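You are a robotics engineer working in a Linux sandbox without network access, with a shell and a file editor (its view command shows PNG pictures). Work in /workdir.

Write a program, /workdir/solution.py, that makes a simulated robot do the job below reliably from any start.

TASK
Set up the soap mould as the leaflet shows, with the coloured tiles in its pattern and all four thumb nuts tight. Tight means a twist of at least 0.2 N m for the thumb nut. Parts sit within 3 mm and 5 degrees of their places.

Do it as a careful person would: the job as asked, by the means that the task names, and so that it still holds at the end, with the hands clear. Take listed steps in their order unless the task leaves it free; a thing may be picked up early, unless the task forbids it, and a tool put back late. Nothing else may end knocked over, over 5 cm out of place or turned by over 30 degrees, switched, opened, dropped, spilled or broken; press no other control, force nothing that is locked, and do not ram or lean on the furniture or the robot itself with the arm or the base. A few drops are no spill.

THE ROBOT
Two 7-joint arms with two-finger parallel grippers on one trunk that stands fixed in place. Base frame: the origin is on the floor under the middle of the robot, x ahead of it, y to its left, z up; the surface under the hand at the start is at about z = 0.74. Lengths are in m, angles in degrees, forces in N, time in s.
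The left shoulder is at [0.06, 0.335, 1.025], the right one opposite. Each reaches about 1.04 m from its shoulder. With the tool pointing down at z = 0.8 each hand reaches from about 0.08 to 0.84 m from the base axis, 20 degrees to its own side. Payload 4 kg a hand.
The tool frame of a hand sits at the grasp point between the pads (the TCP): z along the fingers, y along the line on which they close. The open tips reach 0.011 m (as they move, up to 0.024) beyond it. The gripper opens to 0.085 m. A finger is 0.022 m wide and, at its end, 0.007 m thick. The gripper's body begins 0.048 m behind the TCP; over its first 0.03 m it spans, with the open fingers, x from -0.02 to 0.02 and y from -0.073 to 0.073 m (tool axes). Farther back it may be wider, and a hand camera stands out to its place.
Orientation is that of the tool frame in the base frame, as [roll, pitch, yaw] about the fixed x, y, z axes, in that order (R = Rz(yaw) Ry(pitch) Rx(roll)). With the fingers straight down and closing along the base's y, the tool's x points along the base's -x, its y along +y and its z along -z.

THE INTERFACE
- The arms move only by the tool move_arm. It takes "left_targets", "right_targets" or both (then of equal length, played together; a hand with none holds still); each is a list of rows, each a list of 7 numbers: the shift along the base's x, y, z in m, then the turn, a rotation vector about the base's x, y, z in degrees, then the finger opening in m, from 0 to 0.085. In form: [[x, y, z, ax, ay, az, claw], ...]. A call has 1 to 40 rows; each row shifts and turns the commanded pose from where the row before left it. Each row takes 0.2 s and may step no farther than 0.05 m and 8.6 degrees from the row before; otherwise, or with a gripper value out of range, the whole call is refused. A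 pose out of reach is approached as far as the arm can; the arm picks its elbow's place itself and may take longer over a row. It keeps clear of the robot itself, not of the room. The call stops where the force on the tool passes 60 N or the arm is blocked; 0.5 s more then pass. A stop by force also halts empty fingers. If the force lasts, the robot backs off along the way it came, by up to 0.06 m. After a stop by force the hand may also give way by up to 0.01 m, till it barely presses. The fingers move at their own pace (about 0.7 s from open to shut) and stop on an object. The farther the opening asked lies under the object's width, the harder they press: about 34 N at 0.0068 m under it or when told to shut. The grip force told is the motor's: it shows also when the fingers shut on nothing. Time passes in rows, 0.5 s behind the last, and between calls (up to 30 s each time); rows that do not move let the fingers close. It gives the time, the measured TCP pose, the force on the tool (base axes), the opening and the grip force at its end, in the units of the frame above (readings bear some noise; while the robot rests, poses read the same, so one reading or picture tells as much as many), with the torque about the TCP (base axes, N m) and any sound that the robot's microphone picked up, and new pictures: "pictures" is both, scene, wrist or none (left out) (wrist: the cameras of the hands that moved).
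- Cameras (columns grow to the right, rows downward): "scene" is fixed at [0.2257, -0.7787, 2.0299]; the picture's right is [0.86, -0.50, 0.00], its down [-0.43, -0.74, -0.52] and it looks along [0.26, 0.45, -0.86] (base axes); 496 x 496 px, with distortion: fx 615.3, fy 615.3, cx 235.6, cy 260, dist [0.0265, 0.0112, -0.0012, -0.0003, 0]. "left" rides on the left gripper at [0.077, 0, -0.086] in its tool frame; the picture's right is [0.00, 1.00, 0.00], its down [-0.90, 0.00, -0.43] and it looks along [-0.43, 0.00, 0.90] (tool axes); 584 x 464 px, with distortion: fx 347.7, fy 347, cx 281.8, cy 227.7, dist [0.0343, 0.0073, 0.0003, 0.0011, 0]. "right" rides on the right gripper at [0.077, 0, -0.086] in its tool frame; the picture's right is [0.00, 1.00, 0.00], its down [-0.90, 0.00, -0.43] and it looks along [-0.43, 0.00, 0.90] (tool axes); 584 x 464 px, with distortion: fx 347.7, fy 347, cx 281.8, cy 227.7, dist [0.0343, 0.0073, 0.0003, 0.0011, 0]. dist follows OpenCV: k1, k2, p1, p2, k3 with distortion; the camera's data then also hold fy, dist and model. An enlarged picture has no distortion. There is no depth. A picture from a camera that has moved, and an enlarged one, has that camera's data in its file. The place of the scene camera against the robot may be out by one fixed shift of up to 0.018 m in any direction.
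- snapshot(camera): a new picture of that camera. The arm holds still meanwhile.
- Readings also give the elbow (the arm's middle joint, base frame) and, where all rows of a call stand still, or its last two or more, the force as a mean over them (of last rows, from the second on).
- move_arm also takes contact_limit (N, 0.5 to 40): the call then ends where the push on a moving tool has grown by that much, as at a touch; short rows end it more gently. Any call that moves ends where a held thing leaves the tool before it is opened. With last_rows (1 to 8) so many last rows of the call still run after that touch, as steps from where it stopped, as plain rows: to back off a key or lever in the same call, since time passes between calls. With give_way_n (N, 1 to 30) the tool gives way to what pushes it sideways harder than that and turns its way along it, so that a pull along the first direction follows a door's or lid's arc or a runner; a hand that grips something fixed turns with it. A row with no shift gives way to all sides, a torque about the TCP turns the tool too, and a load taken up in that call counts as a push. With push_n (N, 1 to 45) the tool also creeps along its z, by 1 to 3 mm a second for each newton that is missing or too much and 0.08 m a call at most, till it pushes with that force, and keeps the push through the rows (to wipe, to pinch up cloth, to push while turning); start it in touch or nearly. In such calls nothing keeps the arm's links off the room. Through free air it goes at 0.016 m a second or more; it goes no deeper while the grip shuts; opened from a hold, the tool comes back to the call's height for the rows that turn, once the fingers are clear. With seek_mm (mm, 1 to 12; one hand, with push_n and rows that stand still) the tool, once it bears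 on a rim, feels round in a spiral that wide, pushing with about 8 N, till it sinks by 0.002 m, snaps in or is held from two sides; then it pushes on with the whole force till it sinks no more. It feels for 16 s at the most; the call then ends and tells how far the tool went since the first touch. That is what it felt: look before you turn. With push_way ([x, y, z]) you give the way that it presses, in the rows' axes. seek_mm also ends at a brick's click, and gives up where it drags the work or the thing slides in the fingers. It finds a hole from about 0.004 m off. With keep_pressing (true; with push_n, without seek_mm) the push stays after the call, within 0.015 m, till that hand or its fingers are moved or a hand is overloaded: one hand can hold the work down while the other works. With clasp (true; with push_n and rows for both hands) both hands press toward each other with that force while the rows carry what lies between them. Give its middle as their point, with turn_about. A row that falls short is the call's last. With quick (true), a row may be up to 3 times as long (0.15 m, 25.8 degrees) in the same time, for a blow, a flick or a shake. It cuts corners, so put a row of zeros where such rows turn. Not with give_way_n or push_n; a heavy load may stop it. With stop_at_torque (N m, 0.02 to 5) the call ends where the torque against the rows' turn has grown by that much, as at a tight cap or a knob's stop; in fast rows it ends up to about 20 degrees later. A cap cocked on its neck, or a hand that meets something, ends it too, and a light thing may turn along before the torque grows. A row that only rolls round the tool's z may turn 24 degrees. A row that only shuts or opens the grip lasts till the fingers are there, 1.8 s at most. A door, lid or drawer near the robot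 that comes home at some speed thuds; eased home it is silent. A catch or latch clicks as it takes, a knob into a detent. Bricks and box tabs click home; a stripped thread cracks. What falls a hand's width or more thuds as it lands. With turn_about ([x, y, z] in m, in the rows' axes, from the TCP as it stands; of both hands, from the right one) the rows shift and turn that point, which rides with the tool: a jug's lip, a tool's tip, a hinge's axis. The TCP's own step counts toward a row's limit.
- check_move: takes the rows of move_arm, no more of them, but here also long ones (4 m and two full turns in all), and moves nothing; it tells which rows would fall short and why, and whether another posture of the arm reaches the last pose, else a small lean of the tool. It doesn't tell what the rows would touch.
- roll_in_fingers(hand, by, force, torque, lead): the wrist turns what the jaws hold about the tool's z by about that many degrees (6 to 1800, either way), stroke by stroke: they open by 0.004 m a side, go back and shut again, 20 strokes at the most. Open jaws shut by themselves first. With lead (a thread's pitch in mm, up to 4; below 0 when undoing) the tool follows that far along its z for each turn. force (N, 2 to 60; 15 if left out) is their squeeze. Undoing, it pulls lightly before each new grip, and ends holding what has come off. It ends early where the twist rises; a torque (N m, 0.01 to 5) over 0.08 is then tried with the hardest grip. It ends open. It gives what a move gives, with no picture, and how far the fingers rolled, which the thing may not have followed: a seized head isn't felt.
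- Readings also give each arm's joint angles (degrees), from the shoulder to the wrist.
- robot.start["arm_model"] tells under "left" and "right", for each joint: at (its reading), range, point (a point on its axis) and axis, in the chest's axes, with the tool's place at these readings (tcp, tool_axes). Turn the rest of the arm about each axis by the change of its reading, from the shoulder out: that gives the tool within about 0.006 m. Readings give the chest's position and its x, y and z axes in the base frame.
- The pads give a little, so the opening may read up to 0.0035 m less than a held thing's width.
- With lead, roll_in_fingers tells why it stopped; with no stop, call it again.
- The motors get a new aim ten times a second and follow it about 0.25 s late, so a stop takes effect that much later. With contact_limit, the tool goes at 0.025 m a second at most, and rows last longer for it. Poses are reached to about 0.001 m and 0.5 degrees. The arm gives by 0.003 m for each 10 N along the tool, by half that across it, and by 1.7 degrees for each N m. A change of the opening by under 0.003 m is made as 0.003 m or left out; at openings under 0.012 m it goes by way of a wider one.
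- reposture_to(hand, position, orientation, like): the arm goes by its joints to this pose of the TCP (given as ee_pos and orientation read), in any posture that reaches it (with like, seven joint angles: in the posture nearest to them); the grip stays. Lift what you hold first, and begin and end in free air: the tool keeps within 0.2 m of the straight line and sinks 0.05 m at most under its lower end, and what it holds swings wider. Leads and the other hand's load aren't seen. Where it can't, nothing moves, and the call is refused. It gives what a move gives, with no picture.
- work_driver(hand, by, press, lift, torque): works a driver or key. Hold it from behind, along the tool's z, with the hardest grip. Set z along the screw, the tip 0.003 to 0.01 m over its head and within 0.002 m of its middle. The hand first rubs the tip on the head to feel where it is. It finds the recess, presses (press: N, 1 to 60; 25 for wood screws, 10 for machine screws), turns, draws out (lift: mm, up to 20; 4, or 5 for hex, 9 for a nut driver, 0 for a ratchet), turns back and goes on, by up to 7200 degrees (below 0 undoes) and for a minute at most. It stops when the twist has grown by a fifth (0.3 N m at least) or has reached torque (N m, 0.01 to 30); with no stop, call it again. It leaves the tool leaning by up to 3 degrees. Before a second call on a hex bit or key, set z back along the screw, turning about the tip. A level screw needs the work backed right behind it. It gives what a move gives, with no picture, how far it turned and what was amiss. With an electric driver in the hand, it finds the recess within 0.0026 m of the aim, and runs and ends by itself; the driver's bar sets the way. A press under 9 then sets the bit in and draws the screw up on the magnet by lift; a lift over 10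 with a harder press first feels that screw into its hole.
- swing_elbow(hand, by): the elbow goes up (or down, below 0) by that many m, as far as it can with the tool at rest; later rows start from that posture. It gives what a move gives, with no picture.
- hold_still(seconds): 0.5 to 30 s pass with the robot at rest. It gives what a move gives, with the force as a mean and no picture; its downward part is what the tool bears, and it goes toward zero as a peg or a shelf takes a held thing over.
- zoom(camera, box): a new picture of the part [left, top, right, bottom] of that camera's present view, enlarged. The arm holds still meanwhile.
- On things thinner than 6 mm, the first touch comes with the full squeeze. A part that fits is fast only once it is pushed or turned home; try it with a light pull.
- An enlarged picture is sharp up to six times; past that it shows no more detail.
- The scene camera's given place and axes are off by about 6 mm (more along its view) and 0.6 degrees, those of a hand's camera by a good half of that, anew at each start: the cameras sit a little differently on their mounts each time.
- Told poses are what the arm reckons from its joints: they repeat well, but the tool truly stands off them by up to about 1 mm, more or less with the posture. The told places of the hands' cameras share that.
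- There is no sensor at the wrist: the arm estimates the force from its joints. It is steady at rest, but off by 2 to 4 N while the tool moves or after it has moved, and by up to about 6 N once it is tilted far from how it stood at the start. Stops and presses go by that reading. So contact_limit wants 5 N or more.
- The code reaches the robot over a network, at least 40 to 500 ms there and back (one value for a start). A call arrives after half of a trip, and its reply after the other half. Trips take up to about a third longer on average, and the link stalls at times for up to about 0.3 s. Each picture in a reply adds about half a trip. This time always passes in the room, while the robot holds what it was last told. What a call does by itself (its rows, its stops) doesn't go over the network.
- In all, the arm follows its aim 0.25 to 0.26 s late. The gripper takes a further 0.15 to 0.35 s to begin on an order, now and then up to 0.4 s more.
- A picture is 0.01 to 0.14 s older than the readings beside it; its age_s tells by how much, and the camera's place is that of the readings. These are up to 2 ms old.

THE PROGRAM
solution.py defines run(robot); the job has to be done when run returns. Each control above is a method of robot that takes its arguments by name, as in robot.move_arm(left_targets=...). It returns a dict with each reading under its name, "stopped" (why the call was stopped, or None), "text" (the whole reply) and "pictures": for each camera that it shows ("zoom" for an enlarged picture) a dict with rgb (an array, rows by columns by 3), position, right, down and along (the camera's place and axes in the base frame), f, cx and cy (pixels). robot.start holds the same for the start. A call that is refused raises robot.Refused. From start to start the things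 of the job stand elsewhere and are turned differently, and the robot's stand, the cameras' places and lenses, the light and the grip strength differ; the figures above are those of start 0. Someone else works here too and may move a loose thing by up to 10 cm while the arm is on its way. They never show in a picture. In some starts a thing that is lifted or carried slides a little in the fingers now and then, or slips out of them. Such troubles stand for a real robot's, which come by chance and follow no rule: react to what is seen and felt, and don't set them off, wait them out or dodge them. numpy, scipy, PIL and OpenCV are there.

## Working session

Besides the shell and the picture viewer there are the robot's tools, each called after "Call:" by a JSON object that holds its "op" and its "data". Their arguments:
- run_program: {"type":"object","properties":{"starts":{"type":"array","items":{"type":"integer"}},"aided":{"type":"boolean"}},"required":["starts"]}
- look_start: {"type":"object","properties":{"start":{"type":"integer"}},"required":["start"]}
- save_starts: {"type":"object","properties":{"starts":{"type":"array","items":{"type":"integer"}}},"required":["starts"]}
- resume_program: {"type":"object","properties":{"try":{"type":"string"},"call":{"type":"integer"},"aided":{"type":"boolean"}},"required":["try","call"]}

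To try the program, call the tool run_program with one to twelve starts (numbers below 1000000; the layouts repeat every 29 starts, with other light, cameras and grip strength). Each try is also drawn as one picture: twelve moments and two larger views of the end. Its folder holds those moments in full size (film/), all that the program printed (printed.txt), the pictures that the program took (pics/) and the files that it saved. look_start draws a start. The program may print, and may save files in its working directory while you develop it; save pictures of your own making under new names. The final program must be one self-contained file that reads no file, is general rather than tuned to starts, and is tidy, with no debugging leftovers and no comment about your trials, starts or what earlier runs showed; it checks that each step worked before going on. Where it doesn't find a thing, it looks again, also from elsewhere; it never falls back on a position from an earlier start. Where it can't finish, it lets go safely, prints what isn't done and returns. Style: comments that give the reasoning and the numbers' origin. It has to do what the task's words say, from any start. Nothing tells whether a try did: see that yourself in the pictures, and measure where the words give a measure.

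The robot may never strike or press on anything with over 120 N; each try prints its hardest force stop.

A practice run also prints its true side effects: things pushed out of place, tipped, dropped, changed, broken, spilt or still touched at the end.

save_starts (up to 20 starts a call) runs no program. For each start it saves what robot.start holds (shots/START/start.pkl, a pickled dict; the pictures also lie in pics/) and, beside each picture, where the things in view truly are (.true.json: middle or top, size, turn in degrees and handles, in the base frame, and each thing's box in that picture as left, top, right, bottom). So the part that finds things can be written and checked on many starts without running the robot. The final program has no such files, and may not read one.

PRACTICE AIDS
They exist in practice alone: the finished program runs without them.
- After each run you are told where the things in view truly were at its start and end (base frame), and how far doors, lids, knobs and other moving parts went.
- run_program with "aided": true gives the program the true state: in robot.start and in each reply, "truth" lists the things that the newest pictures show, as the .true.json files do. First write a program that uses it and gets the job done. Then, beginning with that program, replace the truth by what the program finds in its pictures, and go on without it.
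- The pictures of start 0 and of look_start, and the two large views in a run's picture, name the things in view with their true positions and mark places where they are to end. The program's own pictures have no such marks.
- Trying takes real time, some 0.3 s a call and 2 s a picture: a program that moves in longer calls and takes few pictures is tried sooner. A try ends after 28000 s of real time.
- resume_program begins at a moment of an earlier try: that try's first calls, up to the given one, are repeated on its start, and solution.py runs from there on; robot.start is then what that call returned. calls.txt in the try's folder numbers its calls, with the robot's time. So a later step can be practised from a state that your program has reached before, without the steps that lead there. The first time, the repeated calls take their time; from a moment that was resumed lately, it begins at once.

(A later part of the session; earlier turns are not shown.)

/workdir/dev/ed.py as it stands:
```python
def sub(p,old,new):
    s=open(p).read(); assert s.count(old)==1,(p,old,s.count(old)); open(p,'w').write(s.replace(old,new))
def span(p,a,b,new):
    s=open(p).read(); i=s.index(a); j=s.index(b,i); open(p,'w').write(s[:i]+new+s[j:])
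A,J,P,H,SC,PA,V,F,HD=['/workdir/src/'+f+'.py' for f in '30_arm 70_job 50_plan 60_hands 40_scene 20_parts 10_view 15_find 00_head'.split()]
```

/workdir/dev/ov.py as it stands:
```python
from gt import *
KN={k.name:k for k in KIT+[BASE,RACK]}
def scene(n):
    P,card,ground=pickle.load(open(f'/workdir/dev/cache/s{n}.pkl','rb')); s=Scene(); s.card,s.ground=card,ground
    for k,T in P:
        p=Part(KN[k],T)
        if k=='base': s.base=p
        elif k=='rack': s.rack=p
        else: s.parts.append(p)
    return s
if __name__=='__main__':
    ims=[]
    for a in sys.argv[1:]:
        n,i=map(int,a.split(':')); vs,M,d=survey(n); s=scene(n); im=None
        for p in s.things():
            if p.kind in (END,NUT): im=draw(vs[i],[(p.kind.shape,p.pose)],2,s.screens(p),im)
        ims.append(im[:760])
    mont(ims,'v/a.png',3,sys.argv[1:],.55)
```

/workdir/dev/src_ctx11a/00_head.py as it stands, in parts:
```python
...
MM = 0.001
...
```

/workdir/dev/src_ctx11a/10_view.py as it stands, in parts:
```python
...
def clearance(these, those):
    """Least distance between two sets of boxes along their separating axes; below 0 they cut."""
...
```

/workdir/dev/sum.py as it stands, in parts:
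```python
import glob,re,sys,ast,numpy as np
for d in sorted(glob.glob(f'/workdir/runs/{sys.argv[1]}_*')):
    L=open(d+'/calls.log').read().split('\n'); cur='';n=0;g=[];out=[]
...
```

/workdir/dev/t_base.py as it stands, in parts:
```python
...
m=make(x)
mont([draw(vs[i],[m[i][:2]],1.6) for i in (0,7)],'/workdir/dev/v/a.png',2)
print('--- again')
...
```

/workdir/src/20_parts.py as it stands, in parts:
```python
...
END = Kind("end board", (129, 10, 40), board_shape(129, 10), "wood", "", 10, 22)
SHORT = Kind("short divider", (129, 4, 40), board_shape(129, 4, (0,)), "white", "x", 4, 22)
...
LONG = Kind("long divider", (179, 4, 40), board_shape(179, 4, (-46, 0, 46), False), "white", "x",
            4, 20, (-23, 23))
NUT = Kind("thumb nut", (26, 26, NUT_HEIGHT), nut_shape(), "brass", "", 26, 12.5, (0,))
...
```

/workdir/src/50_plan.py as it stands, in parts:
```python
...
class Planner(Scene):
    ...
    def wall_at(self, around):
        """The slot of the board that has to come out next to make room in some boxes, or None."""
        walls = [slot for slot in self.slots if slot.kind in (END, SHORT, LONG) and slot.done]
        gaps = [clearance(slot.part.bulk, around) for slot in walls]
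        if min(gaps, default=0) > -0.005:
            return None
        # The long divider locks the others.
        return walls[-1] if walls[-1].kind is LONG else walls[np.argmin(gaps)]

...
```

```bash
cd /workdir/dev; ./lg 038_147 1 110 130 | grep -E "^ *#" | grep -vE "flips|elbow|audit |settle|checkp" | head -56; echo; ./lg 036_140 1 140 130 | grep -E "^ *#" | grep -E "=====|TROUBLE|grip|inspect|set down|nut at" | head -40
```

```text
   #   located thumb nut 2.56 [0.67, -0.09, 0.78] [-0.01, 0.85, 0.52] 8
   #   located thumb nut 2.55 [0.67, -0.09, 0.78] [0.01, 0.88, 0.48] 4
   # inspect thumb nut [0.74, 0.23, -0.59, 2.97, -0.63, -0.36]
   # ===== pick end board right 0 True 0.01
   # sight [0.13, 0.53, 0.0, 0.0, 0.0, -0.01] [1.0]
   # grip 0.01 [-0.15, -0.34, -0.76, -0.0, -0.0, 0.25]
   # set down end board [0.42, -0.24, 0.74] 60.0
   # touch [-0.58, -0.27, 0.7, -0.0, -0.1, -0.2]
   # stands [0.52, -0.72, 0.0, 0.0, 0.0, 0.32] 1.0
   # ===== pick thumb nut right 0 False 0.026
   # sight [0.71, -0.0, -0.17, 0.0, 0.0, 0.0] [0.98]
   # grip 0.0272 [-0.02, -0.51, -0.3, -0.1, -0.2, -0.24]
   # set down thumb nut [0.52, -0.21, 0.75] 0.0
   # low route 1 28 [56.0, 56.0, 56.0, 64.0, 64.0, 64.0, 64.0, 72.0, 72.0, 72.0, 72.0, 72.0, 64.0, 48.0, 32.0, 8.0, 8.0, 0.0, 0.0,
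   # touch [0.94, 0.46, 5.61, 0.0, 0.1, -0.18]
   # stands [-2.91, 0.0, 4.57, -0.0, -0.58, 0.0] 0.9189
   #   located thumb nut 2.5 [0.51, -0.23, 0.75] [-1.0, 0.0, -0.0] 9
   #   located thumb nut 2.62 [0.51, -0.23, 0.75] [0.0, 1.0, -0.0] 8
   # inspect thumb nut [1.42, 0.0, 0.43, 0.0, -0.29, 0.0]
   # base [-0.05, 0.32, 1.72, 0.0, 0.0, -0.2] 0.8497 8082
   # ===== pick end board right 0 True 0.01
   # sight [-0.6, 0.04, 0.0, 0.0, 0.0, 0.02] [0.97]
   # grip 0.01 [0.09, 0.35, 0.54, 0.3, -0.3, -0.05]
   # base [0.32, 0.28, 2.06, 0.0, 0.0, 0.07] 0.9135 1040
   # along sight [-0.63, -0.02, -1.36]
   # land True 9.7 [-1.2, -1.8, 2.6]
   # swept 8.1 2.4 [-0.1, -0.3, 5.5]
   # bottom True 28.5 [0.2, -0.7, 2.5]
   # TROUBLE the end board does not go in
   # set down end board [0.38, -0.24, 0.74] 90.0
   # touch [0.01, 0.4, 2.6, -0.1, 0.3, 0.2]
   # stands [-0.23, -0.41, 0.0, 0.0, 0.0, -0.23] 1.0
   # ===== pick end board right 0 True 0.01
   # sight [0.1, 0.06, 0.0, 0.0, 0.0, -0.05] [1.0]
   # grip 0.01 [0.64, -0.06, -0.06, -0.2, 0.2, -0.08]
   # base [-0.25, 0.77, 1.81, 0.0, 0.0, -0.02] 0.9178 1046
   # along sight [-0.51, -0.01, -1.11]
   # land True 9.2 [-0.3, 0.5, 2.4]
   # swept 4.8 -0.4 [1.2, -0.1, 2.6]
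   # bottom True 27.9 [-2.5, 1.1, 3.2]
   # TROUBLE the end board does not go in
   # set down end board [0.38, -0.24, 0.74] 90.0
   # touch [0.26, -0.0, 2.7, -0.3, 0.5, 0.1]
   # stands [-0.03, 0.16, 0.0, 0.0, 0.0, -0.08] 1.0
   # ===== pick end board right 0 True 0.01
   # sight [0.26, -0.11, 0.0, 0.0, 0.0, 0.04] [1.0]

   # inspect thumb nut [0.06, -0.36, -0.36, 1.08, -0.62, -0.84]
   # ===== pick thumb nut left 24 False 0.026
   # grip 0.0152 [0.67, 0.28, -0.95, -0.25, -0.1, -0.1]
   # TROUBLE the thumb nut slipped out of the left hand
   # TROUBLE the left arm was stopped: stopped in row 2 (left hand): the held thing left the tool
   # inspect thumb nut [1.68, 8.31, 13.0, 89.98, -2.76, -2.76]
   # ===== pick thumb nut right 0 True 0.026
   # grip 0.026 [0.39, 0.26, 0.01, -0.0, -0.1, -0.09]
   # set down thumb nut [0.48, -0.12, 0.74] 0.0
   # TROUBLE the thumb nut slipped out of the right hand
   # inspect thumb nut [0.38, -0.36, 0.0, -0.0, -0.0, 0.0]
   # ===== pick thumb nut right 0 True 0.026
   # grip 0.026 [0.12, -0.09, 0.11, 0.1, 0.1, -0.04]
   # set down thumb nut [0.48, -0.12, 0.74] 90.0
   # inspect thumb nut [0.19, 0.16, 0.0, 0.0, -0.0, -0.0]
   # ===== pick thumb nut left 0 True 0.026
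   # grip 0.026 [0.02, 0.16, -0.59, -0.2, 0.1, 0.49]
   # nut at 5.82 [-0.65, 0.23, -5.82, 0.1, -0.0, -0.2]
```

```bash
cd /workdir/dev && python - <<'E'
from ed import *
sub(P,'''        walls = [slot for slot in self.slots if slot.kind in (END, SHORT, LONG) and slot.done]
''','''        # The head of a nut reaches over the corner of an end board, and locks it.
        nuts = [b for slot in self.slots if slot.kind is NUT and slot.part for b in slot.part.bulk]
        walls = [slot for slot in self.slots
                 if slot.kind in (END, SHORT, LONG) and slot.done and clearance(slot.part.bulk, nuts) > 5 * MM]
''')
E
export OMP_NUM_THREADS=1; (timeout 560 python dry.py $(seq 29 40) > /tmp/a 2>&1 &  timeout 560 python dry.py $(seq 41 52) > /tmp/b 2>&1; wait); cat /tmp/a /tmp/b | sed 's/\[[0-9]*,hi[0-9]*,in[0-9]*\] *//g; s/ ye[LR][0-9]* bl[LR][0-9]* gr[LR][0-9]* pi[LR][0-9]* pi[LR][0-9]* gr[LR][0-9]* bl[LR][0-9]* ye[LR][0-9]*/ T/; s/([0-9.,-]*)//g' | cut -c1-190
```

```text
29 16s 828 yeR blR grR piR piR grR48> grR blR24 yeR grL grL enL enL12 shL shL shL loL audit4 SLIDE0,-12 thR thR thR thR24> thR 
30 11s 853 yeL12 blR12 grR12 piR piR grR24*> grR blR yeR grR24 grL enL enL24 shL12 shL12 shL24 loL12 audit4 SLIDE-6,2 thR thR> thL thR thR 
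31 9s 736 T grR12 grL enL enL12 shL shL shL loL audit4 thR thR> thL thR thR 
32 11s 838 T grL grL enL enR24 shL shL shL loL audit4 thR thR thR thR> thL 
33 12s 725 yeR12 blR grR piR piR grR blR24*> blR yeR grL grL enL enL12 shL shL shL loL audit4 SLIDE-2,-2 thR thL thR thR 
34 16s 878 T grL grL enL enL shL shL shL loL audit4 thR thR thR12> thR thR12> thL 
35 13s 874 T SLIDE-10,-6 grL12 grL enL enLr> enR shL shL shL loL audit4 thR thR> thL thR thR 
36 13s 732 T*> yeR grL grL enL enL shL shL shL loL audit4 thR thR thR thR12> thR 
37 14s 864 T grL grL enL enL shL shL shL loL audit4 thL thR thL thR 
38 12s 979 yeR> yeL36 blR12 grR piR piR> piL24 grR24 blR24 yeR grR grL enL36 enL shL24 shL12 shL loL12 audit4 SLIDE-10,0 thL thR thR thR 
39 14s 914 T grL grL enL enL shL shL shL loL audit4 thR thR thR> thL thR12> thL 
40 9s 767 T grR grL enL enL12 shL shL shL loL audit4 thR thL thR thR12> thR 
41 10s 791 T grL grL enL enL shL shL shL loL audit4 thL thL thR thR 
42 8s 783 yeR24 blR12 grR12 piR12 piL12 grR24*> grR blR yeR36*> yeR grR36 grL enL enL24 shL12 shL12 shL12 loL12 audit4 SLIDE-10,-12 thR thR thR thR 
43 12s 753 T grL grR12 enR enL shL shL shL loL audit4 thR thR thR thR 
44 24s 985 T grL grL enL enL*> enL*~ shL shL shL loL audit4 thL thR thR thR12> thR 
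45 27s 1172 yeR36> yeL24 blL grL piR piR12> piL12 grL36 blL12 yeR12 grL grL SLIDE-8,2 enL enL12o*> enR*~ shL shL shL loL audit4 thL thR24> thL thR> thL thR12> thR 
46 20s 943 T grL grL enL enL12*> enR*~ shL shL shL12 loL audit4 thR thR thR> thL thR 
47 10s 804 yeR blR grR piR24 piR36> piR grR blR yeR grL grR enL24 enL shR12 shL12 shL loL audit4 thR thR thR thR 
48 10s 898 yeR blR grR piR12 piR36*> piR grR blR yeR grR grL36 enL> enR enL shR24 shL24 shL12 loL12 audit4 SLIDE-4,2 thR thR thL thR24> thR 
49 18s 886 T grL grL enL24 enL*~ shL shL shL loL audit4 SLIDE2,-12 thR thR thR thR24> thR 
50 9s 704 T grR12 grL enL enL24 shL shL shL12 loL audit4 thR thL thR thR 
51 7s 811 T grL grR12 enL12 enL shL12 shL shL loL audit4 thR thR thR> thL thR12> thR 
52 9s 796 T grL grL enL enL shL shL shL loL audit4 thR thR thR> thL thR 
```

```bash
cd /workdir && dev/mk && cp -r src dev/src_ctx11b
```

```text
(no output)
```

Call:
{"op": "run_program", "data": {"starts": [179,180,183,187,188,192,193,198,199,200,201,202]}}

```text
start 179: the program ran to its end; ended at 2184 s after 718 calls; force stops 0; side effects: none; picture: runs/039_start179/film.png
truly, at the start (base frame, m): soap mould base middle [0.544, 0.057, 0.772], turned 176.0 degrees; mould tile middle [0.563, -0.105, 0.749], turned -91.0 degrees; mould tile middle [0.528, -0.218, 0.749], turned -130.0 degrees; mould tile middle [0.587, -0.314, 0.749], turned 156.0 degrees; mould tile middle [0.481, 0.242, 0.749], turned 64.0 degrees; mould tile middle [0.738, -0.16, 0.749], turned 78.0 degrees; mould tile middle [0.442, -0.102, 0.749], turned 158.0 degrees; mould tile middle [0.439, -0.286, 0.749], turned -166.0 degrees; mould tile middle [0.418, -0.412, 0.749], turned -58.0 degrees; grooved side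 middle [0.547, 0.406, 0.76], turned -92.0 degrees; grooved side middle [0.423, 0.436, 0.76], turned 81.0 degrees; end board middle [0.586, 0.56, 0.76], turned -80.0 degrees; end board middle [0.704, 0.357, 0.768], turned -85.0 degrees; short divider middle [0.708, 0.316, 0.768], turned 5.0 degrees; short divider middle [0.712, 0.274, 0.768], turned 5.0 degrees; short divider middle [0.716, 0.232, 0.768], turned 5.0 degrees
truly, at the end (base frame, m): soap mould base middle [0.544, 0.057, 0.772], turned 176.0 degrees; mould tile middle [0.477, 0.093, 0.761], turned -4.0 degrees; mould tile middle [0.565, 0.025, 0.761], turned -4.0 degrees; mould tile middle [0.568, 0.086, 0.761], turned 176.0 degrees; mould tile middle [0.473, 0.031, 0.761], turned -4.0 degrees; mould tile middle [0.518, 0.028, 0.761], turned 176.0 degrees; mould tile middle [0.523, 0.09, 0.761], turned -4.0 degrees; mould tile middle [0.61, 0.021, 0.761], turned -4.0 degrees; grooved side middle [0.538, -0.013, 0.775], turned 176.0 degrees; grooved side middle [0.548, 0.128, 0.775], turned -4.0 degrees; end board middle [0.448, 0.064, 0.775], turned 176.0 degrees; short divider middle [0.589, 0.054, 0.775], turned -94.0 degrees; short divider middle [0.543, 0.057, 0.775], turned -94.0 degrees; short divider middle [0.497, 0.06, 0.775], turned -94.0 degrees; long divider middle [0.543, 0.057, 0.775], turned -4.0 degrees; thumb nut middle [0.439, 0.138, 0.802], turned 85.0 degrees
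The mould is set up and its nuts are tight.

start 180: the program ran to its end; ended at 1910 s after 661 calls; force stops 0; side effects: none; picture: runs/039_start180/film.png
truly, at the start (base frame, m): soap mould base middle [0.735, 0.068, 0.772], turned -90.0 degrees; mould tile middle [0.725, -0.126, 0.749], turned -72.0 degrees; mould tile middle [0.634, -0.476, 0.749], turned 70.0 degrees; mould tile middle [0.621, -0.334, 0.749], turned -149.0 degrees; mould tile middle [0.823, -0.142, 0.749], turned 89.0 degrees; mould tile middle [0.835, -0.284, 0.749], turned 103.0 degrees; mould tile middle [0.545, -0.123, 0.749], turned -100.0 degrees; mould tile middle [0.522, 0.03, 0.749], turned -11.0 degrees; mould tile middle [0.544, -0.311, 0.749], turned -89.0 degrees; grooved side middle [0.568, 0.364, 0.76], turned -90.0 degrees; grooved side middle [0.513, 0.265, 0.76], turned -82.0 degrees; end board middle [0.877, 0.458, 0.76], turned -161.0 degrees; end board middle [0.595, 0.534, 0.76], turned 104.0 degrees; short divider middle [0.754, 0.35, 0.768], turned 0.0 degrees; short divider middle [0.754, 0.308, 0.768], turned 0.0 degrees; short divider middle [0.754, 0.266, 0.768], turned 0.0 degrees
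truly, at the end (base frame, m): soap mould base middle [0.637, 0.01, 0.772], turned -89.0 degrees; mould tile middle [0.607, -0.013, 0.761], turned 91.0 degrees; mould tile middle [0.606, 0.033, 0.761], turned -89.0 degrees; mould tile middle [0.605, 0.078, 0.761], turned 92.0 degrees; mould tile middle [0.67, -0.058, 0.761], turned 92.0 degrees; mould tile middle [0.669, -0.011, 0.761], turned -89.0 degrees; mould tile middle [0.668, 0.034, 0.761], turned 91.0 degrees; mould tile middle [0.667, 0.08, 0.761], turned 91.0 degrees; grooved side middle [0.566, 0.009, 0.775], turned 91.0 degrees; grooved side middle [0.707, 0.012, 0.775], turned -89.0 degrees; end board middle [0.639, -0.085, 0.775], turned -89.0 degrees; end board middle [0.635, 0.106, 0.775], turned 91.0 degrees; short divider middle [0.636, 0.057, 0.775], turned 2.0 degrees; short divider middle [0.637, 0.011, 0.775], turned 1.0 degrees; short divider middle [0.638, -0.035, 0.775], turned 2.0 degrees; long divider middle [0.638, 0.011, 0.775], turned 92.0 degrees
pink tile at (-69, -31) mm on the base: the pink tile could not be gripped: it is not between the fingers
The mould is set up and its nuts are tight.

start 183: the program ran to its end; ended at 1933 s after 630 calls; force stops 0; side effects: none; picture: runs/039_start183/film.png
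truly, at the start (base frame, m): soap mould base middle [0.689, -0.042, 0.772], turned 10.0 degrees; mould tile middle [0.638, -0.596, 0.749], turned 10.0 degrees; mould tile middle [0.797, -0.552, 0.749], turned 98.0 degrees; mould tile middle [0.786, -0.244, 0.749], turned 25.0 degrees; mould tile middle [0.476, -0.039, 0.749], turned 126.0 degrees; mould tile middle [0.703, -0.332, 0.749], turned 47.0 degrees; mould tile middle [0.477, -0.456, 0.749], turned 30.0 degrees; mould tile middle [0.467, -0.127, 0.749], turned -50.0 degrees; mould tile middle [0.481, -0.27, 0.749], turned -139.0 degrees; grooved side middle [0.526, 0.248, 0.76], turned -89.0 degrees; grooved side middle [0.455, 0.229, 0.76], turned 95.0 degrees; end board middle [0.776, 0.369, 0.76], turned 50.0 degrees; end board middle [0.599, 0.102, 0.76], turned 91.0 degrees; short divider middle [0.689, 0.261, 0.768], turned -1.0 degrees; short divider middle [0.688, 0.219, 0.768], turned -1.0 degrees; short divider middle [0.687, 0.177, 0.768], turned -1.0 degrees
truly, at the end (base frame, m): soap mould base middle [0.593, -0.043, 0.772], turned 9.0 degrees; mould tile middle [0.666, -0.062, 0.761], turned 9.0 degrees; mould tile middle [0.621, -0.07, 0.761], turned -171.0 degrees; mould tile middle [0.576, -0.078, 0.761], turned -171.0 degrees; mould tile middle [0.656, -0.001, 0.761], turned 9.0 degrees; mould tile middle [0.53, -0.085, 0.761], turned -170.0 degrees; mould tile middle [0.611, -0.009, 0.761], turned 9.0 degrees; mould tile middle [0.565, -0.017, 0.761], turned 9.0 degrees; mould tile middle [0.52, -0.024, 0.761], turned 9.0 degrees; grooved side middle [0.582, 0.026, 0.775], turned 9.0 degrees; grooved side middle [0.605, -0.113, 0.775], turned -171.0 degrees; end board middle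 [0.688, -0.028, 0.775], turned 9.0 degrees; short divider middle [0.547, -0.051, 0.775], turned -81.0 degrees; short divider middle [0.593, -0.044, 0.775], turned -81.0 degrees; short divider middle [0.638, -0.036, 0.775], turned -81.0 degrees; long divider middle [0.593, -0.044, 0.775], turned 10.0 degrees
blue tile at (23, -31) mm on the base: the blue tile could not be gripped: it is not between the fingers
The mould is set up and its nuts are tight.

start 187: the program ran to its end; ended at 2135 s after 757 calls; force stops 0; side effects: none; picture: runs/039_start187/film.png
truly, at the start (base frame, m): soap mould base middle [0.698, -0.012, 0.772], turned -94.0 degrees; mould tile middle [0.886, -0.044, 0.749], turned -161.0 degrees; mould tile middle [0.53, -0.032, 0.749], turned -39.0 degrees; mould tile middle [0.864, -0.228, 0.749], turned 161.0 degrees; mould tile middle [0.533, -0.122, 0.749], turned 0.0 degrees; mould tile middle [0.56, -0.212, 0.749], turned 172.0 degrees; mould tile middle [0.79, -0.209, 0.749], turned 157.0 degrees; mould tile middle [0.751, -0.355, 0.749], turned -163.0 degrees; mould tile middle [0.74, -0.511, 0.749], turned 86.0 degrees; grooved side middle [0.477, 0.274, 0.76], turned -94.0 degrees; grooved side middle [0.549, 0.316, 0.76], turned 99.0 degrees; end board middle [0.787, 0.449, 0.765], turned 155.0 degrees; end board middle [0.75, 0.347, 0.768], turned -108.0 degrees; short divider middle [0.736, 0.307, 0.768], turned -18.0 degrees; short divider middle [0.723, 0.268, 0.768], turned -18.0 degrees; short divider middle [0.71, 0.228, 0.768], turned -18.0 degrees
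truly, at the end (base frame, m): soap mould base middle [0.641, 0.006, 0.772], turned -94.0 degrees; mould tile middle [0.677, 0.073, 0.761], turned 86.0 degrees; mould tile middle [0.609, -0.015, 0.761], turned -94.0 degrees; mould tile middle [0.671, -0.019, 0.761], turned -94.0 degrees; mould tile middle [0.615, 0.077, 0.761], turned 86.0 degrees; mould tile middle [0.668, -0.065, 0.761], turned 86.0 degrees; mould tile middle [0.612, 0.03, 0.761], turned 86.0 degrees; mould tile middle [0.674, 0.027, 0.761], turned -94.0 degrees; mould tile middle [0.606, -0.062, 0.761], turned 86.0 degrees; grooved side middle [0.57, 0.011, 0.775], turned 86.0 degrees; grooved side middle [0.711, 0.002, 0.775], turned -94.0 degrees; end board middle [0.647, 0.101, 0.775], turned 86.0 degrees; end board middle [0.635, -0.09, 0.775], turned -94.0 degrees; short divider middle [0.642, 0.006, 0.775], turned -4.0 degrees; short divider middle [0.645, 0.053, 0.775], turned -4.0 degrees; short divider middle [0.639, -0.04, 0.775], turned -4.0 degrees
green tile at (23, 31) mm on the base: the green tile could not be gripped: it is not between the fingers
pink tile at (-69, -31) mm on the base: the pink tile slipped out of the right hand
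short divider at (0, 0) mm on the base: the short divider slipped out of the left hand
short divider at (0, 0) mm on the base: the short divider does not go in
The mould is set up and its nuts are tight.

start 188: the program ran to its end; ended at 1781 s after 601 calls; force stops 0; side effects: none; picture: runs/039_start188/film.png
truly, at the start (base frame, m): soap mould base middle [0.524, -0.07, 0.772], turned -90.0 degrees; mould tile middle [0.368, -0.206, 0.749], turned -140.0 degrees; mould tile middle [0.451, -0.341, 0.749], turned -90.0 degrees; mould tile middle [0.639, -0.511, 0.749], turned -22.0 degrees; mould tile middle [0.38, -0.424, 0.749], turned 18.0 degrees; mould tile middle [0.644, -0.352, 0.749], turned 22.0 degrees; mould tile middle [0.441, -0.56, 0.749], turned 69.0 degrees; mould tile middle [0.469, -0.42, 0.749], turned -25.0 degrees; mould tile middle [0.656, -0.269, 0.749], turned 124.0 degrees; grooved side middle [0.434, 0.204, 0.76], turned -96.0 degrees; grooved side middle [0.36, 0.311, 0.76], turned -96.0 degrees; end board middle [0.633, 0.446, 0.765], turned -39.0 degrees; end board middle [0.542, 0.095, 0.76], turned -91.0 degrees; short divider middle [0.609, 0.295, 0.768], turned 15.0 degrees; short divider middle [0.62, 0.255, 0.768], turned 15.0 degrees; short divider middle [0.631, 0.214, 0.768], turned 15.0 degrees
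truly, at the end (base frame, m): soap mould base middle [0.524, -0.069, 0.772], turned -90.0 degrees; mould tile middle [0.493, -0.139, 0.761], turned -90.0 degrees; mould tile middle [0.493, -0.093, 0.761], turned -90.0 degrees; mould tile middle [0.555, -0.093, 0.761], turned -90.0 degrees; mould tile middle [0.493, -0.001, 0.761], turned 90.0 degrees; mould tile middle [0.555, -0.139, 0.761], turned 90.0 degrees; mould tile middle [0.493, -0.047, 0.761], turned 90.0 degrees; mould tile middle [0.555, -0.047, 0.761], turned -90.0 degrees; mould tile middle [0.555, -0.001, 0.761], turned 90.0 degrees; grooved side middle [0.453, -0.069, 0.775], turned 90.0 degrees; grooved side middle [0.594, -0.069, 0.775], turned -90.0 degrees; end board middle [0.524, 0.027, 0.775], turned -90.0 degrees; end board middle [0.524, -0.165, 0.775], turned -90.0 degrees; short divider middle [0.524, -0.115, 0.775], turned 0.0 degrees; short divider middle [0.524, -0.069, 0.775], turned 0.0 degrees; short divider middle [0.524, -0.023, 0.775], turned 0.0 degrees
end board at (95, 0) mm on the base: the end board does not go in
The mould is set up and its nuts are tight.

start 192: the program ran to its end; ended at 2053 s after 720 calls; force stops 0; side effects: none; picture: runs/039_start192/film.png
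truly, at the start (base frame, m): soap mould base middle [0.611, -0.119, 0.772], turned -90.0 degrees; mould tile middle [0.738, -0.462, 0.749], turned 59.0 degrees; mould tile middle [0.458, -0.39, 0.749], turned 148.0 degrees; mould tile middle [0.495, -0.574, 0.749], turned -15.0 degrees; mould tile middle [0.876, -0.403, 0.749], turned -134.0 degrees; mould tile middle [0.833, -0.566, 0.749], turned 58.0 degrees; mould tile middle [0.679, -0.357, 0.749], turned 55.0 degrees; mould tile middle [0.468, -0.308, 0.749], turned -59.0 degrees; mould tile middle [0.552, -0.355, 0.749], turned 139.0 degrees; grooved side middle [0.485, 0.212, 0.76], turned -81.0 degrees; grooved side middle [0.402, 0.154, 0.76], turned 86.0 degrees; end board middle [0.643, 0.25, 0.768], turned -78.0 degrees; end board middle [0.625, 0.425, 0.76], turned -6.0 degrees; short divider middle [0.661, 0.167, 0.768], turned 12.0 degrees; short divider middle [0.669, 0.126, 0.768], turned 12.0 degrees; short divider middle [0.677, 0.085, 0.768], turned 12.0 degrees
truly, at the end (base frame, m): soap mould base middle [0.611, -0.119, 0.772], turned -90.0 degrees; mould tile middle [0.581, -0.189, 0.761], turned 90.0 degrees; mould tile middle [0.581, -0.142, 0.761], turned 90.0 degrees; mould tile middle [0.642, -0.143, 0.761], turned 90.0 degrees; mould tile middle [0.58, -0.05, 0.761], turned -90.0 degrees; mould tile middle [0.642, -0.189, 0.761], turned 90.0 degrees; mould tile middle [0.58, -0.097, 0.761], turned -90.0 degrees; mould tile middle [0.642, -0.097, 0.761], turned -90.0 degrees; mould tile middle [0.643, -0.05, 0.761], turned 90.0 degrees; grooved side middle [0.541, -0.119, 0.775], turned 90.0 degrees; grooved side middle [0.682, -0.119, 0.775], turned -90.0 degrees; end board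 middle [0.611, -0.023, 0.775], turned -90.0 degrees; end board middle [0.61, -0.215, 0.775], turned -90.0 degrees; short divider middle [0.611, -0.074, 0.775], turned 0.0 degrees; short divider middle [0.611, -0.166, 0.775], turned 0.0 degrees; short divider middle [0.611, -0.12, 0.775], turned 0.0 degrees
green tile at (23, 31) mm on the base: the green tile slipped out of the right hand
pink tile at (-69, -31) mm on the base: the pink tile could not be gripped: it is not between the fingers
blue tile at (23, -31) mm on the base: the blue tile slipped out of the right hand
long divider at (0, 0) mm on the base: the long divider slipped out of the left hand
The mould is set up and its nuts are tight.

start 193: the program ran to its end; ended at 2355 s after 767 calls; force stops 0; side effects: none; picture: runs/039_start193/film.png
truly, at the start (base frame, m): soap mould base middle [0.673, -0.104, 0.772], turned -82.0 degrees; mould tile middle [0.681, -0.379, 0.749], turned -177.0 degrees; mould tile middle [0.496, -0.565, 0.749], turned 134.0 degrees; mould tile middle [0.563, -0.349, 0.749], turned 2.0 degrees; mould tile middle [0.868, -0.296, 0.749], turned -127.0 degrees; mould tile middle [0.768, -0.345, 0.749], turned -36.0 degrees; mould tile middle [0.607, -0.471, 0.749], turned 142.0 degrees; mould tile middle [0.503, -0.224, 0.749], turned -91.0 degrees; mould tile middle [0.677, -0.306, 0.749], turned 81.0 degrees; grooved side middle [0.531, 0.08, 0.76], turned -88.0 degrees; grooved side middle [0.479, 0.17, 0.76], turned 86.0 degrees; end board middle [0.707, 0.271, 0.768], turned -92.0 degrees; end board middle [0.634, 0.361, 0.76], turned 115.0 degrees; short divider middle [0.704, 0.186, 0.768], turned -2.0 degrees; short divider middle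 [0.702, 0.144, 0.768], turned -2.0 degrees; short divider middle [0.701, 0.102, 0.768], turned -2.0 degrees
truly, at the end (base frame, m): soap mould base middle [0.634, -0.087, 0.772], turned -83.0 degrees; mould tile middle [0.657, -0.015, 0.761], turned -83.0 degrees; mould tile middle [0.662, -0.061, 0.761], turned 97.0 degrees; mould tile middle [0.668, -0.106, 0.761], turned 97.0 degrees; mould tile middle [0.674, -0.153, 0.761], turned 97.0 degrees; mould tile middle [0.595, -0.022, 0.761], turned -83.0 degrees; mould tile middle [0.601, -0.068, 0.761], turned 97.0 degrees; mould tile middle [0.606, -0.114, 0.761], turned -83.0 degrees; mould tile middle [0.612, -0.159, 0.761], turned 97.0 degrees; grooved side middle [0.564, -0.096, 0.775], turned 97.0 degrees; grooved side middle [0.704, -0.079, 0.775], turned -83.0 degrees; end board middle [0.645, -0.183, 0.775], turned -83.0 degrees; end board middle [0.622, 0.008, 0.775], turned 97.0 degrees; short divider middle [0.634, -0.087, 0.775], turned 7.0 degrees; short divider middle [0.628, -0.042, 0.775], turned 7.0 degrees; short divider middle [0.64, -0.133, 0.775], turned 7.0 degrees
pink tile at (69, 31) mm on the base: the pink tile could not be gripped: it is not between the fingers
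grooved side at (0, -70) mm on the base: the grooved side does not go in
The mould is set up and its nuts are tight.

start 198: the program ran to its end; ended at 2251 s after 761 calls; force stops 0; side effects: none; picture: runs/039_start198/film.png
truly, at the start (base frame, m): soap mould base middle [0.539, 0.104, 0.772], turned -173.0 degrees; mould tile middle [0.784, -0.03, 0.749], turned 149.0 degrees; mould tile middle [0.483, -0.275, 0.749], turned 16.0 degrees; mould tile middle [0.712, -0.351, 0.749], turned -66.0 degrees; mould tile middle [0.502, -0.181, 0.749], turned 19.0 degrees; mould tile middle [0.426, -0.072, 0.749], turned -89.0 degrees; mould tile middle [0.71, -0.101, 0.749], turned 91.0 degrees; mould tile middle [0.494, -0.097, 0.749], turned 176.0 degrees; mould tile middle [0.556, -0.424, 0.749], turned -137.0 degrees; grooved side middle [0.47, 0.402, 0.76], turned -89.0 degrees; grooved side middle [0.405, 0.372, 0.76], turned 84.0 degrees; end board middle [0.714, 0.532, 0.76], turned -86.0 degrees; end board middle [0.747, 0.207, 0.76], turned 135.0 degrees; short divider middle [0.648, 0.401, 0.768], turned -5.0 degrees; short divider middle [0.644, 0.359, 0.768], turned -5.0 degrees; short divider middle [0.641, 0.317, 0.768], turned -5.0 degrees
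truly, at the end (base frame, m): soap mould base middle [0.539, 0.104, 0.772], turned -173.0 degrees; mould tile middle [0.612, 0.082, 0.761], turned -173.0 degrees; mould tile middle [0.565, 0.076, 0.761], turned -173.0 degrees; mould tile middle [0.557, 0.138, 0.761], turned 7.0 degrees; mould tile middle [0.474, 0.065, 0.761], turned 7.0 degrees; mould tile middle [0.604, 0.145, 0.761], turned -173.0 degrees; mould tile middle [0.52, 0.07, 0.761], turned -173.0 degrees; mould tile middle [0.512, 0.132, 0.761], turned -172.0 degrees; mould tile middle [0.466, 0.125, 0.761], turned 8.0 degrees; grooved side middle [0.547, 0.034, 0.775], turned -173.0 degrees; grooved side middle [0.529, 0.174, 0.775], turned 7.0 degrees; end board middle [0.633, 0.117, 0.775], turned -173.0 degrees; end board middle [0.443, 0.091, 0.775], turned 8.0 degrees; short divider middle [0.584, 0.109, 0.775], turned -83.0 degrees; short divider middle [0.538, 0.104, 0.775], turned -83.0 degrees; short divider middle [0.492, 0.098, 0.775], turned -82.0 degrees
green tile at (-23, -31) mm on the base: the green tile could not be gripped: it is not between the fingers
yellow tile at (69, -31) mm on the base: the yellow tile slipped out of the right hand
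thumb nut at (-110, -72) mm on the base: the thumb nut slipped out of the right hand
thumb nut at (110, 72) mm on the base: the thumb nut slipped out of the right hand
The mould is set up and its nuts are tight.

start 199: the program ran to its end; ended at 1974 s after 696 calls; force stops 0; side effects: none; picture: runs/039_start199/film.png
truly, at the start (base frame, m): soap mould base middle [0.649, 0.073, 0.772], turned -90.0 degrees; mould tile middle [0.494, 0.02, 0.749], turned -112.0 degrees; mould tile middle [0.686, -0.14, 0.749], turned -146.0 degrees; mould tile middle [0.505, -0.421, 0.749], turned -157.0 degrees; mould tile middle [0.425, 0.125, 0.749], turned 47.0 degrees; mould tile middle [0.503, -0.075, 0.749], turned -65.0 degrees; mould tile middle [0.764, -0.315, 0.749], turned 67.0 degrees; mould tile middle [0.444, -0.231, 0.749], turned 154.0 degrees; mould tile middle [0.662, -0.218, 0.749], turned -76.0 degrees; grooved side middle [0.486, 0.403, 0.76], turned -61.0 degrees; grooved side middle [0.389, 0.334, 0.76], turned 88.0 degrees; end board middle [0.503, 0.138, 0.76], turned -11.0 degrees; end board middle [0.666, 0.503, 0.76], turned -82.0 degrees; short divider middle [0.705, 0.378, 0.768], turned 10.0 degrees; short divider middle [0.712, 0.337, 0.768], turned 10.0 degrees; short divider middle [0.719, 0.295, 0.768], turned 10.0 degrees
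truly, at the end (base frame, m): soap mould base middle [0.612, 0.073, 0.772], turned -90.0 degrees; mould tile middle [0.643, 0.142, 0.761], turned -90.0 degrees; mould tile middle [0.582, 0.05, 0.761], turned -90.0 degrees; mould tile middle [0.644, 0.05, 0.761], turned -90.0 degrees; mould tile middle [0.644, 0.004, 0.761], turned 90.0 degrees; mould tile middle [0.582, 0.142, 0.761], turned -90.0 degrees; mould tile middle [0.582, 0.096, 0.761], turned 90.0 degrees; mould tile middle [0.644, 0.096, 0.761], turned -90.0 degrees; mould tile middle [0.582, 0.004, 0.761], turned -90.0 degrees; grooved side middle [0.542, 0.072, 0.775], turned 90.0 degrees; grooved side middle [0.683, 0.073, 0.775], turned -90.0 degrees; end board middle [0.612, 0.169, 0.775], turned 90.0 degrees; end board middle [0.613, -0.023, 0.775], turned -90.0 degrees; short divider middle [0.613, 0.118, 0.775], turned 0.0 degrees; short divider middle [0.613, 0.072, 0.775], turned 0.0 degrees; short divider middle [0.613, 0.026, 0.775], turned 0.0 degrees
pink tile at (-69, -31) mm on the base: the pink tile could not be gripped: it is not between the fingers
The mould is set up and its nuts are tight.

start 200: the program ran to its end; ended at 1821 s after 576 calls; force stops 0; side effects: none; picture: runs/039_start200/film.png
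truly, at the start (base frame, m): soap mould base middle [0.46, 0.049, 0.772], turned 172.0 degrees; mould tile middle [0.602, -0.113, 0.749], turned 107.0 degrees; mould tile middle [0.26, -0.392, 0.749], turned -90.0 degrees; mould tile middle [0.588, -0.316, 0.749], turned -108.0 degrees; mould tile middle [0.316, -0.25, 0.749], turned 136.0 degrees; mould tile middle [0.429, -0.239, 0.749], turned -57.0 degrees; mould tile middle [0.477, -0.112, 0.749], turned -90.0 degrees; mould tile middle [0.282, -0.141, 0.749], turned -170.0 degrees; mould tile middle [0.374, -0.12, 0.749], turned -109.0 degrees; grooved side middle [0.278, 0.174, 0.76], turned -89.0 degrees; grooved side middle [0.343, 0.395, 0.76], turned -95.0 degrees; end board middle [0.505, 0.485, 0.764], turned 146.0 degrees; end board middle [0.541, 0.38, 0.768], turned -75.0 degrees; short divider middle [0.551, 0.339, 0.768], turned 15.0 degrees; short divider middle [0.562, 0.298, 0.768], turned 15.0 degrees; short divider middle [0.573, 0.258, 0.768], turned 15.0 degrees
truly, at the end (base frame, m): soap mould base middle [0.46, 0.049, 0.772], turned 172.0 degrees; mould tile middle [0.524, 0.008, 0.761], turned 172.0 degrees; mould tile middle [0.478, 0.014, 0.761], turned 172.0 degrees; mould tile middle [0.433, 0.021, 0.761], turned -8.0 degrees; mould tile middle [0.387, 0.028, 0.761], turned 172.0 degrees; mould tile middle [0.533, 0.07, 0.761], turned -8.0 degrees; mould tile middle [0.487, 0.076, 0.761], turned -8.0 degrees; mould tile middle [0.442, 0.083, 0.761], turned 172.0 degrees; mould tile middle [0.396, 0.089, 0.761], turned -8.0 degrees; grooved side middle [0.47, 0.119, 0.775], turned -8.0 degrees; grooved side middle [0.451, -0.021, 0.775], turned 172.0 degrees; end board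 middle [0.555, 0.035, 0.775], turned -8.0 degrees; end board middle [0.365, 0.063, 0.775], turned 172.0 degrees; short divider middle [0.415, 0.055, 0.775], turned -98.0 degrees; short divider middle [0.46, 0.048, 0.775], turned -98.0 degrees; short divider middle [0.506, 0.042, 0.775], turned -98.0 degrees
The mould is set up and its nuts are tight.

start 201: the program ran to its end; ended at 1850 s after 639 calls; force stops 0; side effects: none; picture: runs/039_start201/film.png
truly, at the start (base frame, m): soap mould base middle [0.578, -0.089, 0.772], turned -95.0 degrees; mould tile middle [0.512, -0.483, 0.749], turned -87.0 degrees; mould tile middle [0.443, -0.307, 0.749], turned -8.0 degrees; mould tile middle [0.402, -0.479, 0.749], turned -146.0 degrees; mould tile middle [0.597, -0.28, 0.749], turned -111.0 degrees; mould tile middle [0.549, -0.562, 0.749], turned 164.0 degrees; mould tile middle [0.657, -0.36, 0.749], turned -120.0 degrees; mould tile middle [0.43, -0.393, 0.749], turned 64.0 degrees; mould tile middle [0.555, -0.389, 0.749], turned -81.0 degrees; grooved side middle [0.483, 0.2, 0.76], turned -90.0 degrees; grooved side middle [0.402, 0.269, 0.76], turned 89.0 degrees; end board middle [0.721, 0.313, 0.76], turned -174.0 degrees; end board middle [0.448, 0.202, 0.76], turned -6.0 degrees; short divider middle [0.623, 0.231, 0.768], turned 0.0 degrees; short divider middle [0.623, 0.189, 0.768], turned 0.0 degrees; short divider middle [0.623, 0.147, 0.768], turned 0.0 degrees
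truly, at the end (base frame, m): soap mould base middle [0.577, -0.089, 0.772], turned -95.0 degrees; mould tile middle [0.541, -0.156, 0.761], turned -95.0 degrees; mould tile middle [0.61, -0.069, 0.761], turned -95.0 degrees; mould tile middle [0.549, -0.064, 0.761], turned -95.0 degrees; mould tile middle [0.552, -0.017, 0.761], turned -94.0 degrees; mould tile middle [0.603, -0.161, 0.761], turned -95.0 degrees; mould tile middle [0.606, -0.115, 0.761], turned -95.0 degrees; mould tile middle [0.545, -0.11, 0.761], turned 85.0 degrees; mould tile middle [0.614, -0.024, 0.761], turned -95.0 degrees; grooved side middle [0.648, -0.095, 0.775], turned -95.0 degrees; grooved side middle [0.507, -0.083, 0.775], turned 85.0 degrees; end board middle [0.585, 0.006, 0.775], turned -95.0 degrees; end board middle [0.57, -0.185, 0.775], turned -95.0 degrees; short divider middle [0.574, -0.135, 0.775], turned -5.0 degrees; short divider middle [0.577, -0.089, 0.775], turned -5.0 degrees; short divider middle [0.581, -0.044, 0.775], turned -5.0 degrees
The mould is set up and its nuts are tight.

start 202: the program ran to its end; ended at 2013 s after 706 calls; force stops 0; side effects: none; picture: runs/039_start202/film.png
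truly, at the start (base frame, m): soap mould base middle [0.71, -0.053, 0.772], turned -85.0 degrees; mould tile middle [0.947, -0.513, 0.749], turned 136.0 degrees; mould tile middle [0.657, -0.337, 0.749], turned -92.0 degrees; mould tile middle [0.535, -0.312, 0.749], turned 158.0 degrees; mould tile middle [0.743, -0.513, 0.749], turned -43.0 degrees; mould tile middle [0.866, -0.358, 0.749], turned -163.0 degrees; mould tile middle [0.609, -0.254, 0.749], turned -157.0 degrees; mould tile middle [0.56, -0.473, 0.749], turned -91.0 degrees; mould tile middle [0.555, -0.106, 0.749], turned -25.0 degrees; grooved side middle [0.572, 0.292, 0.76], turned -98.0 degrees; grooved side middle [0.5, 0.292, 0.76], turned 89.0 degrees; end board middle [0.763, 0.318, 0.768], turned -96.0 degrees; end board middle [0.874, 0.015, 0.76], turned -10.0 degrees; short divider middle [0.754, 0.233, 0.768], turned -6.0 degrees; short divider middle [0.75, 0.191, 0.768], turned -6.0 degrees; short divider middle [0.746, 0.149, 0.768], turned -6.0 degrees
truly, at the end (base frame, m): soap mould base middle [0.639, -0.055, 0.772], turned -83.0 degrees; mould tile middle [0.662, 0.017, 0.761], turned 97.0 degrees; mould tile middle [0.668, -0.029, 0.761], turned -83.0 degrees; mould tile middle [0.605, -0.036, 0.761], turned 97.0 degrees; mould tile middle [0.6, 0.01, 0.761], turned -83.0 degrees; mould tile middle [0.679, -0.119, 0.761], turned 97.0 degrees; mould tile middle [0.673, -0.074, 0.761], turned -83.0 degrees; mould tile middle [0.611, -0.081, 0.761], turned -83.0 degrees; mould tile middle [0.616, -0.127, 0.761], turned -83.0 degrees; grooved side middle [0.709, -0.046, 0.775], turned -83.0 degrees; grooved side middle [0.569, -0.063, 0.775], turned 97.0 degrees; end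 board middle [0.651, -0.15, 0.775], turned -83.0 degrees; end board middle [0.628, 0.041, 0.775], turned 97.0 degrees; short divider middle [0.644, -0.1, 0.775], turned 7.0 degrees; short divider middle [0.639, -0.055, 0.775], turned 7.0 degrees; short divider middle [0.633, -0.009, 0.775], turned 7.0 degrees
The mould is set up and its nuts are tight.
```

```bash
cd /workdir/dev; cat > ends.py <<'E'
# ends.py 039 : the mould in the last film frame of each try, and the last hand picture
import sys,glob,cv2,numpy as np
ims=[]
for d in sorted(glob.glob(f'/workdir/runs/{sys.argv[1]}_*')):
    a=cv2.imread(sorted(glob.glob(d+'/film/*.png'))[-1]); first=cv2.imread(sorted(glob.glob(d+'/film/*.png'))[0])
    h=cv2.cvtColor(a,cv2.COLOR_BGR2HSV).astype(float)
    m=cv2.GaussianBlur(((h[...,1]>80)&(h[...,2]>70)&(np.abs(a.astype(int)-first).max(2)>25))*np.abs(cv2.Laplacian(h[...,2],-1)),(0,0),14)
    y,x=np.unravel_index(m.argmax(),m.shape)
    c=cv2.resize(cv2.getRectSubPix(a,(130,130),(float(x),float(y))),(390,390),interpolation=cv2.INTER_CUBIC)
    cv2.putText(c,d.split('start')[-1],(5,25),0,.8,(0,0,255),2); ims.append(c)
while len(ims)%4: ims.append(ims[0]*0)
cv2.imwrite('/workdir/dev/v/a.png',np.vstack([np.hstack(ims[i:i+4]) for i in range(0,len(ims),4)]))
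E
python ends.py 039; for r in 187 188 193; do echo == $r; grep -E "^ *#" ../runs/039_start$r/calls.log | grep -vE "flips|elbow|settle|checkp" | grep -B9 -A12 "does not go in" | grep -vE "set down|touch|stands|grip" | cut -c1-110; done
```

```text
== 187
   # audit short divider at (-46, 0) mm on the base 0.9698 464
   # ===== pick short divider left 12 True 0.004
   # sight [0.15, -0.19, 0.0, 0.0, -0.0, 0.16] [1.0]
   # base [0.18, 0.26, 0.33, 0.0, 0.0, 0.0] 0.9048 1607
   # along sight [0.12, -0.01, 0.37]
   # land False -0.5858 [-1.7, -0.8, 4.8]
   # swept -1.1616 4.3 [-0.6, 0.3, 5.6]
   # bottom True 24.64 [2.1, -1.1, 0.0]
   # TROUBLE the short divider does not go in
   # ===== pick short divider left 12 True 0.004
   # sight [0.94, -0.54, 0.0, 0.0, 0.0, -0.1] [1.0]
   # base [-0.26, 0.07, 0.76, 0.0, 0.0, 0.0] 0.8861 1606
   # along sight [-0.02, 0.0, -0.06]
   # land False 0.1021 [-0.9, -1.0, 5.7]
   # swept -5.4 -0.0032 [-0.1, -0.7, -1.1]
   # bottom False 0.3003 [-1.0, 0.2, 8.0]
   # base [-0.16, -0.1, 0.5, 0.0, 0.0, 0.0] 0.8748 2708
== 188
   # inspect end board [-3.87, -4.34, -1.05, 6.86, 9.04, 179.32]
   # ===== pick end board left 0 True 0.01
   # sight [2.26, 0.16, 0.0, 0.0, 0.0, -0.06] [0.84]
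   # base [0.29, 0.54, 1.0, 0.0, 0.0, -0.12] 0.9169 1191
   # along sight [-0.14, -0.01, -0.3]
   # land False 0.9488 [0.2, 1.3, 6.9]
   # swept -0.9522 3.54 [0.3, 2.6, 5.8]
   # bottom True 18.45 [-1.4, 1.3, 2.1]
   # TROUBLE the end board does not go in
   # ===== pick end board left 0 True 0.01
   # sight [0.21, -0.09, 0.0, 0.0, 0.0, -0.03] [0.99]
   # base [-0.23, -0.46, 0.91, 0.0, 0.0, 0.06] 0.913 1195
   # along sight [-0.1, -0.0, -0.21]
   # land False -1.4 [1.2, -0.2, 4.7]
   # swept -4.5 0.46 [0.7, 0.8, 1.5]
   # bottom False -0.0007 [-0.5, 2.7, 7.6]
   # base [0.04, 0.41, 0.79, 0.0, 0.0, -0.06] 0.8591 2761
== 193
   # seated grooved side [0.51, -0.03, -0.87, 1.14, 0.05, 0.02] 0.9658 351
   # ===== pick grooved side left 36 True 0.02
   # sight [0.01, 0.4, 0.0, 0.0, 0.0, -0.01] [1.0, 0.73]
   # base [-2.18, 0.44, -0.14, 0.0, 0.0, -0.26] 0.9246 557
   # along sight [-0.12, 0.91, 0.84]
   # land False 0.0 [-0.5, -0.8, 4.9]
   # swept -4.73 -0.7 [0.8, 2.5, -1.0]
   # bottom True 34.2 [-0.6, 2.5, -0.2]
   # TROUBLE the grooved side does not go in
   # ===== pick grooved side right 24 True 0.02
   # sight [-0.33, 0.86, 0.0, 0.0, 0.0, -0.05] [0.97, 0.64]
   # base [1.17, 0.18, 0.52, 0.0, 0.0, 0.34] 0.9146 1054
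   # along sight [-0.0, 0.03, 0.18]
   # land False -3.91 [-1.6, 2.0, 1.1]
   # swept -5.81 -0.6267 [0.0, 1.6, -1.8]
   # bottom False 0.2933 [-2.8, -0.9, 6.7]
   # base [0.17, -0.26, 0.73, 0.0, 0.0, 0.0] 0.8818 2302
```

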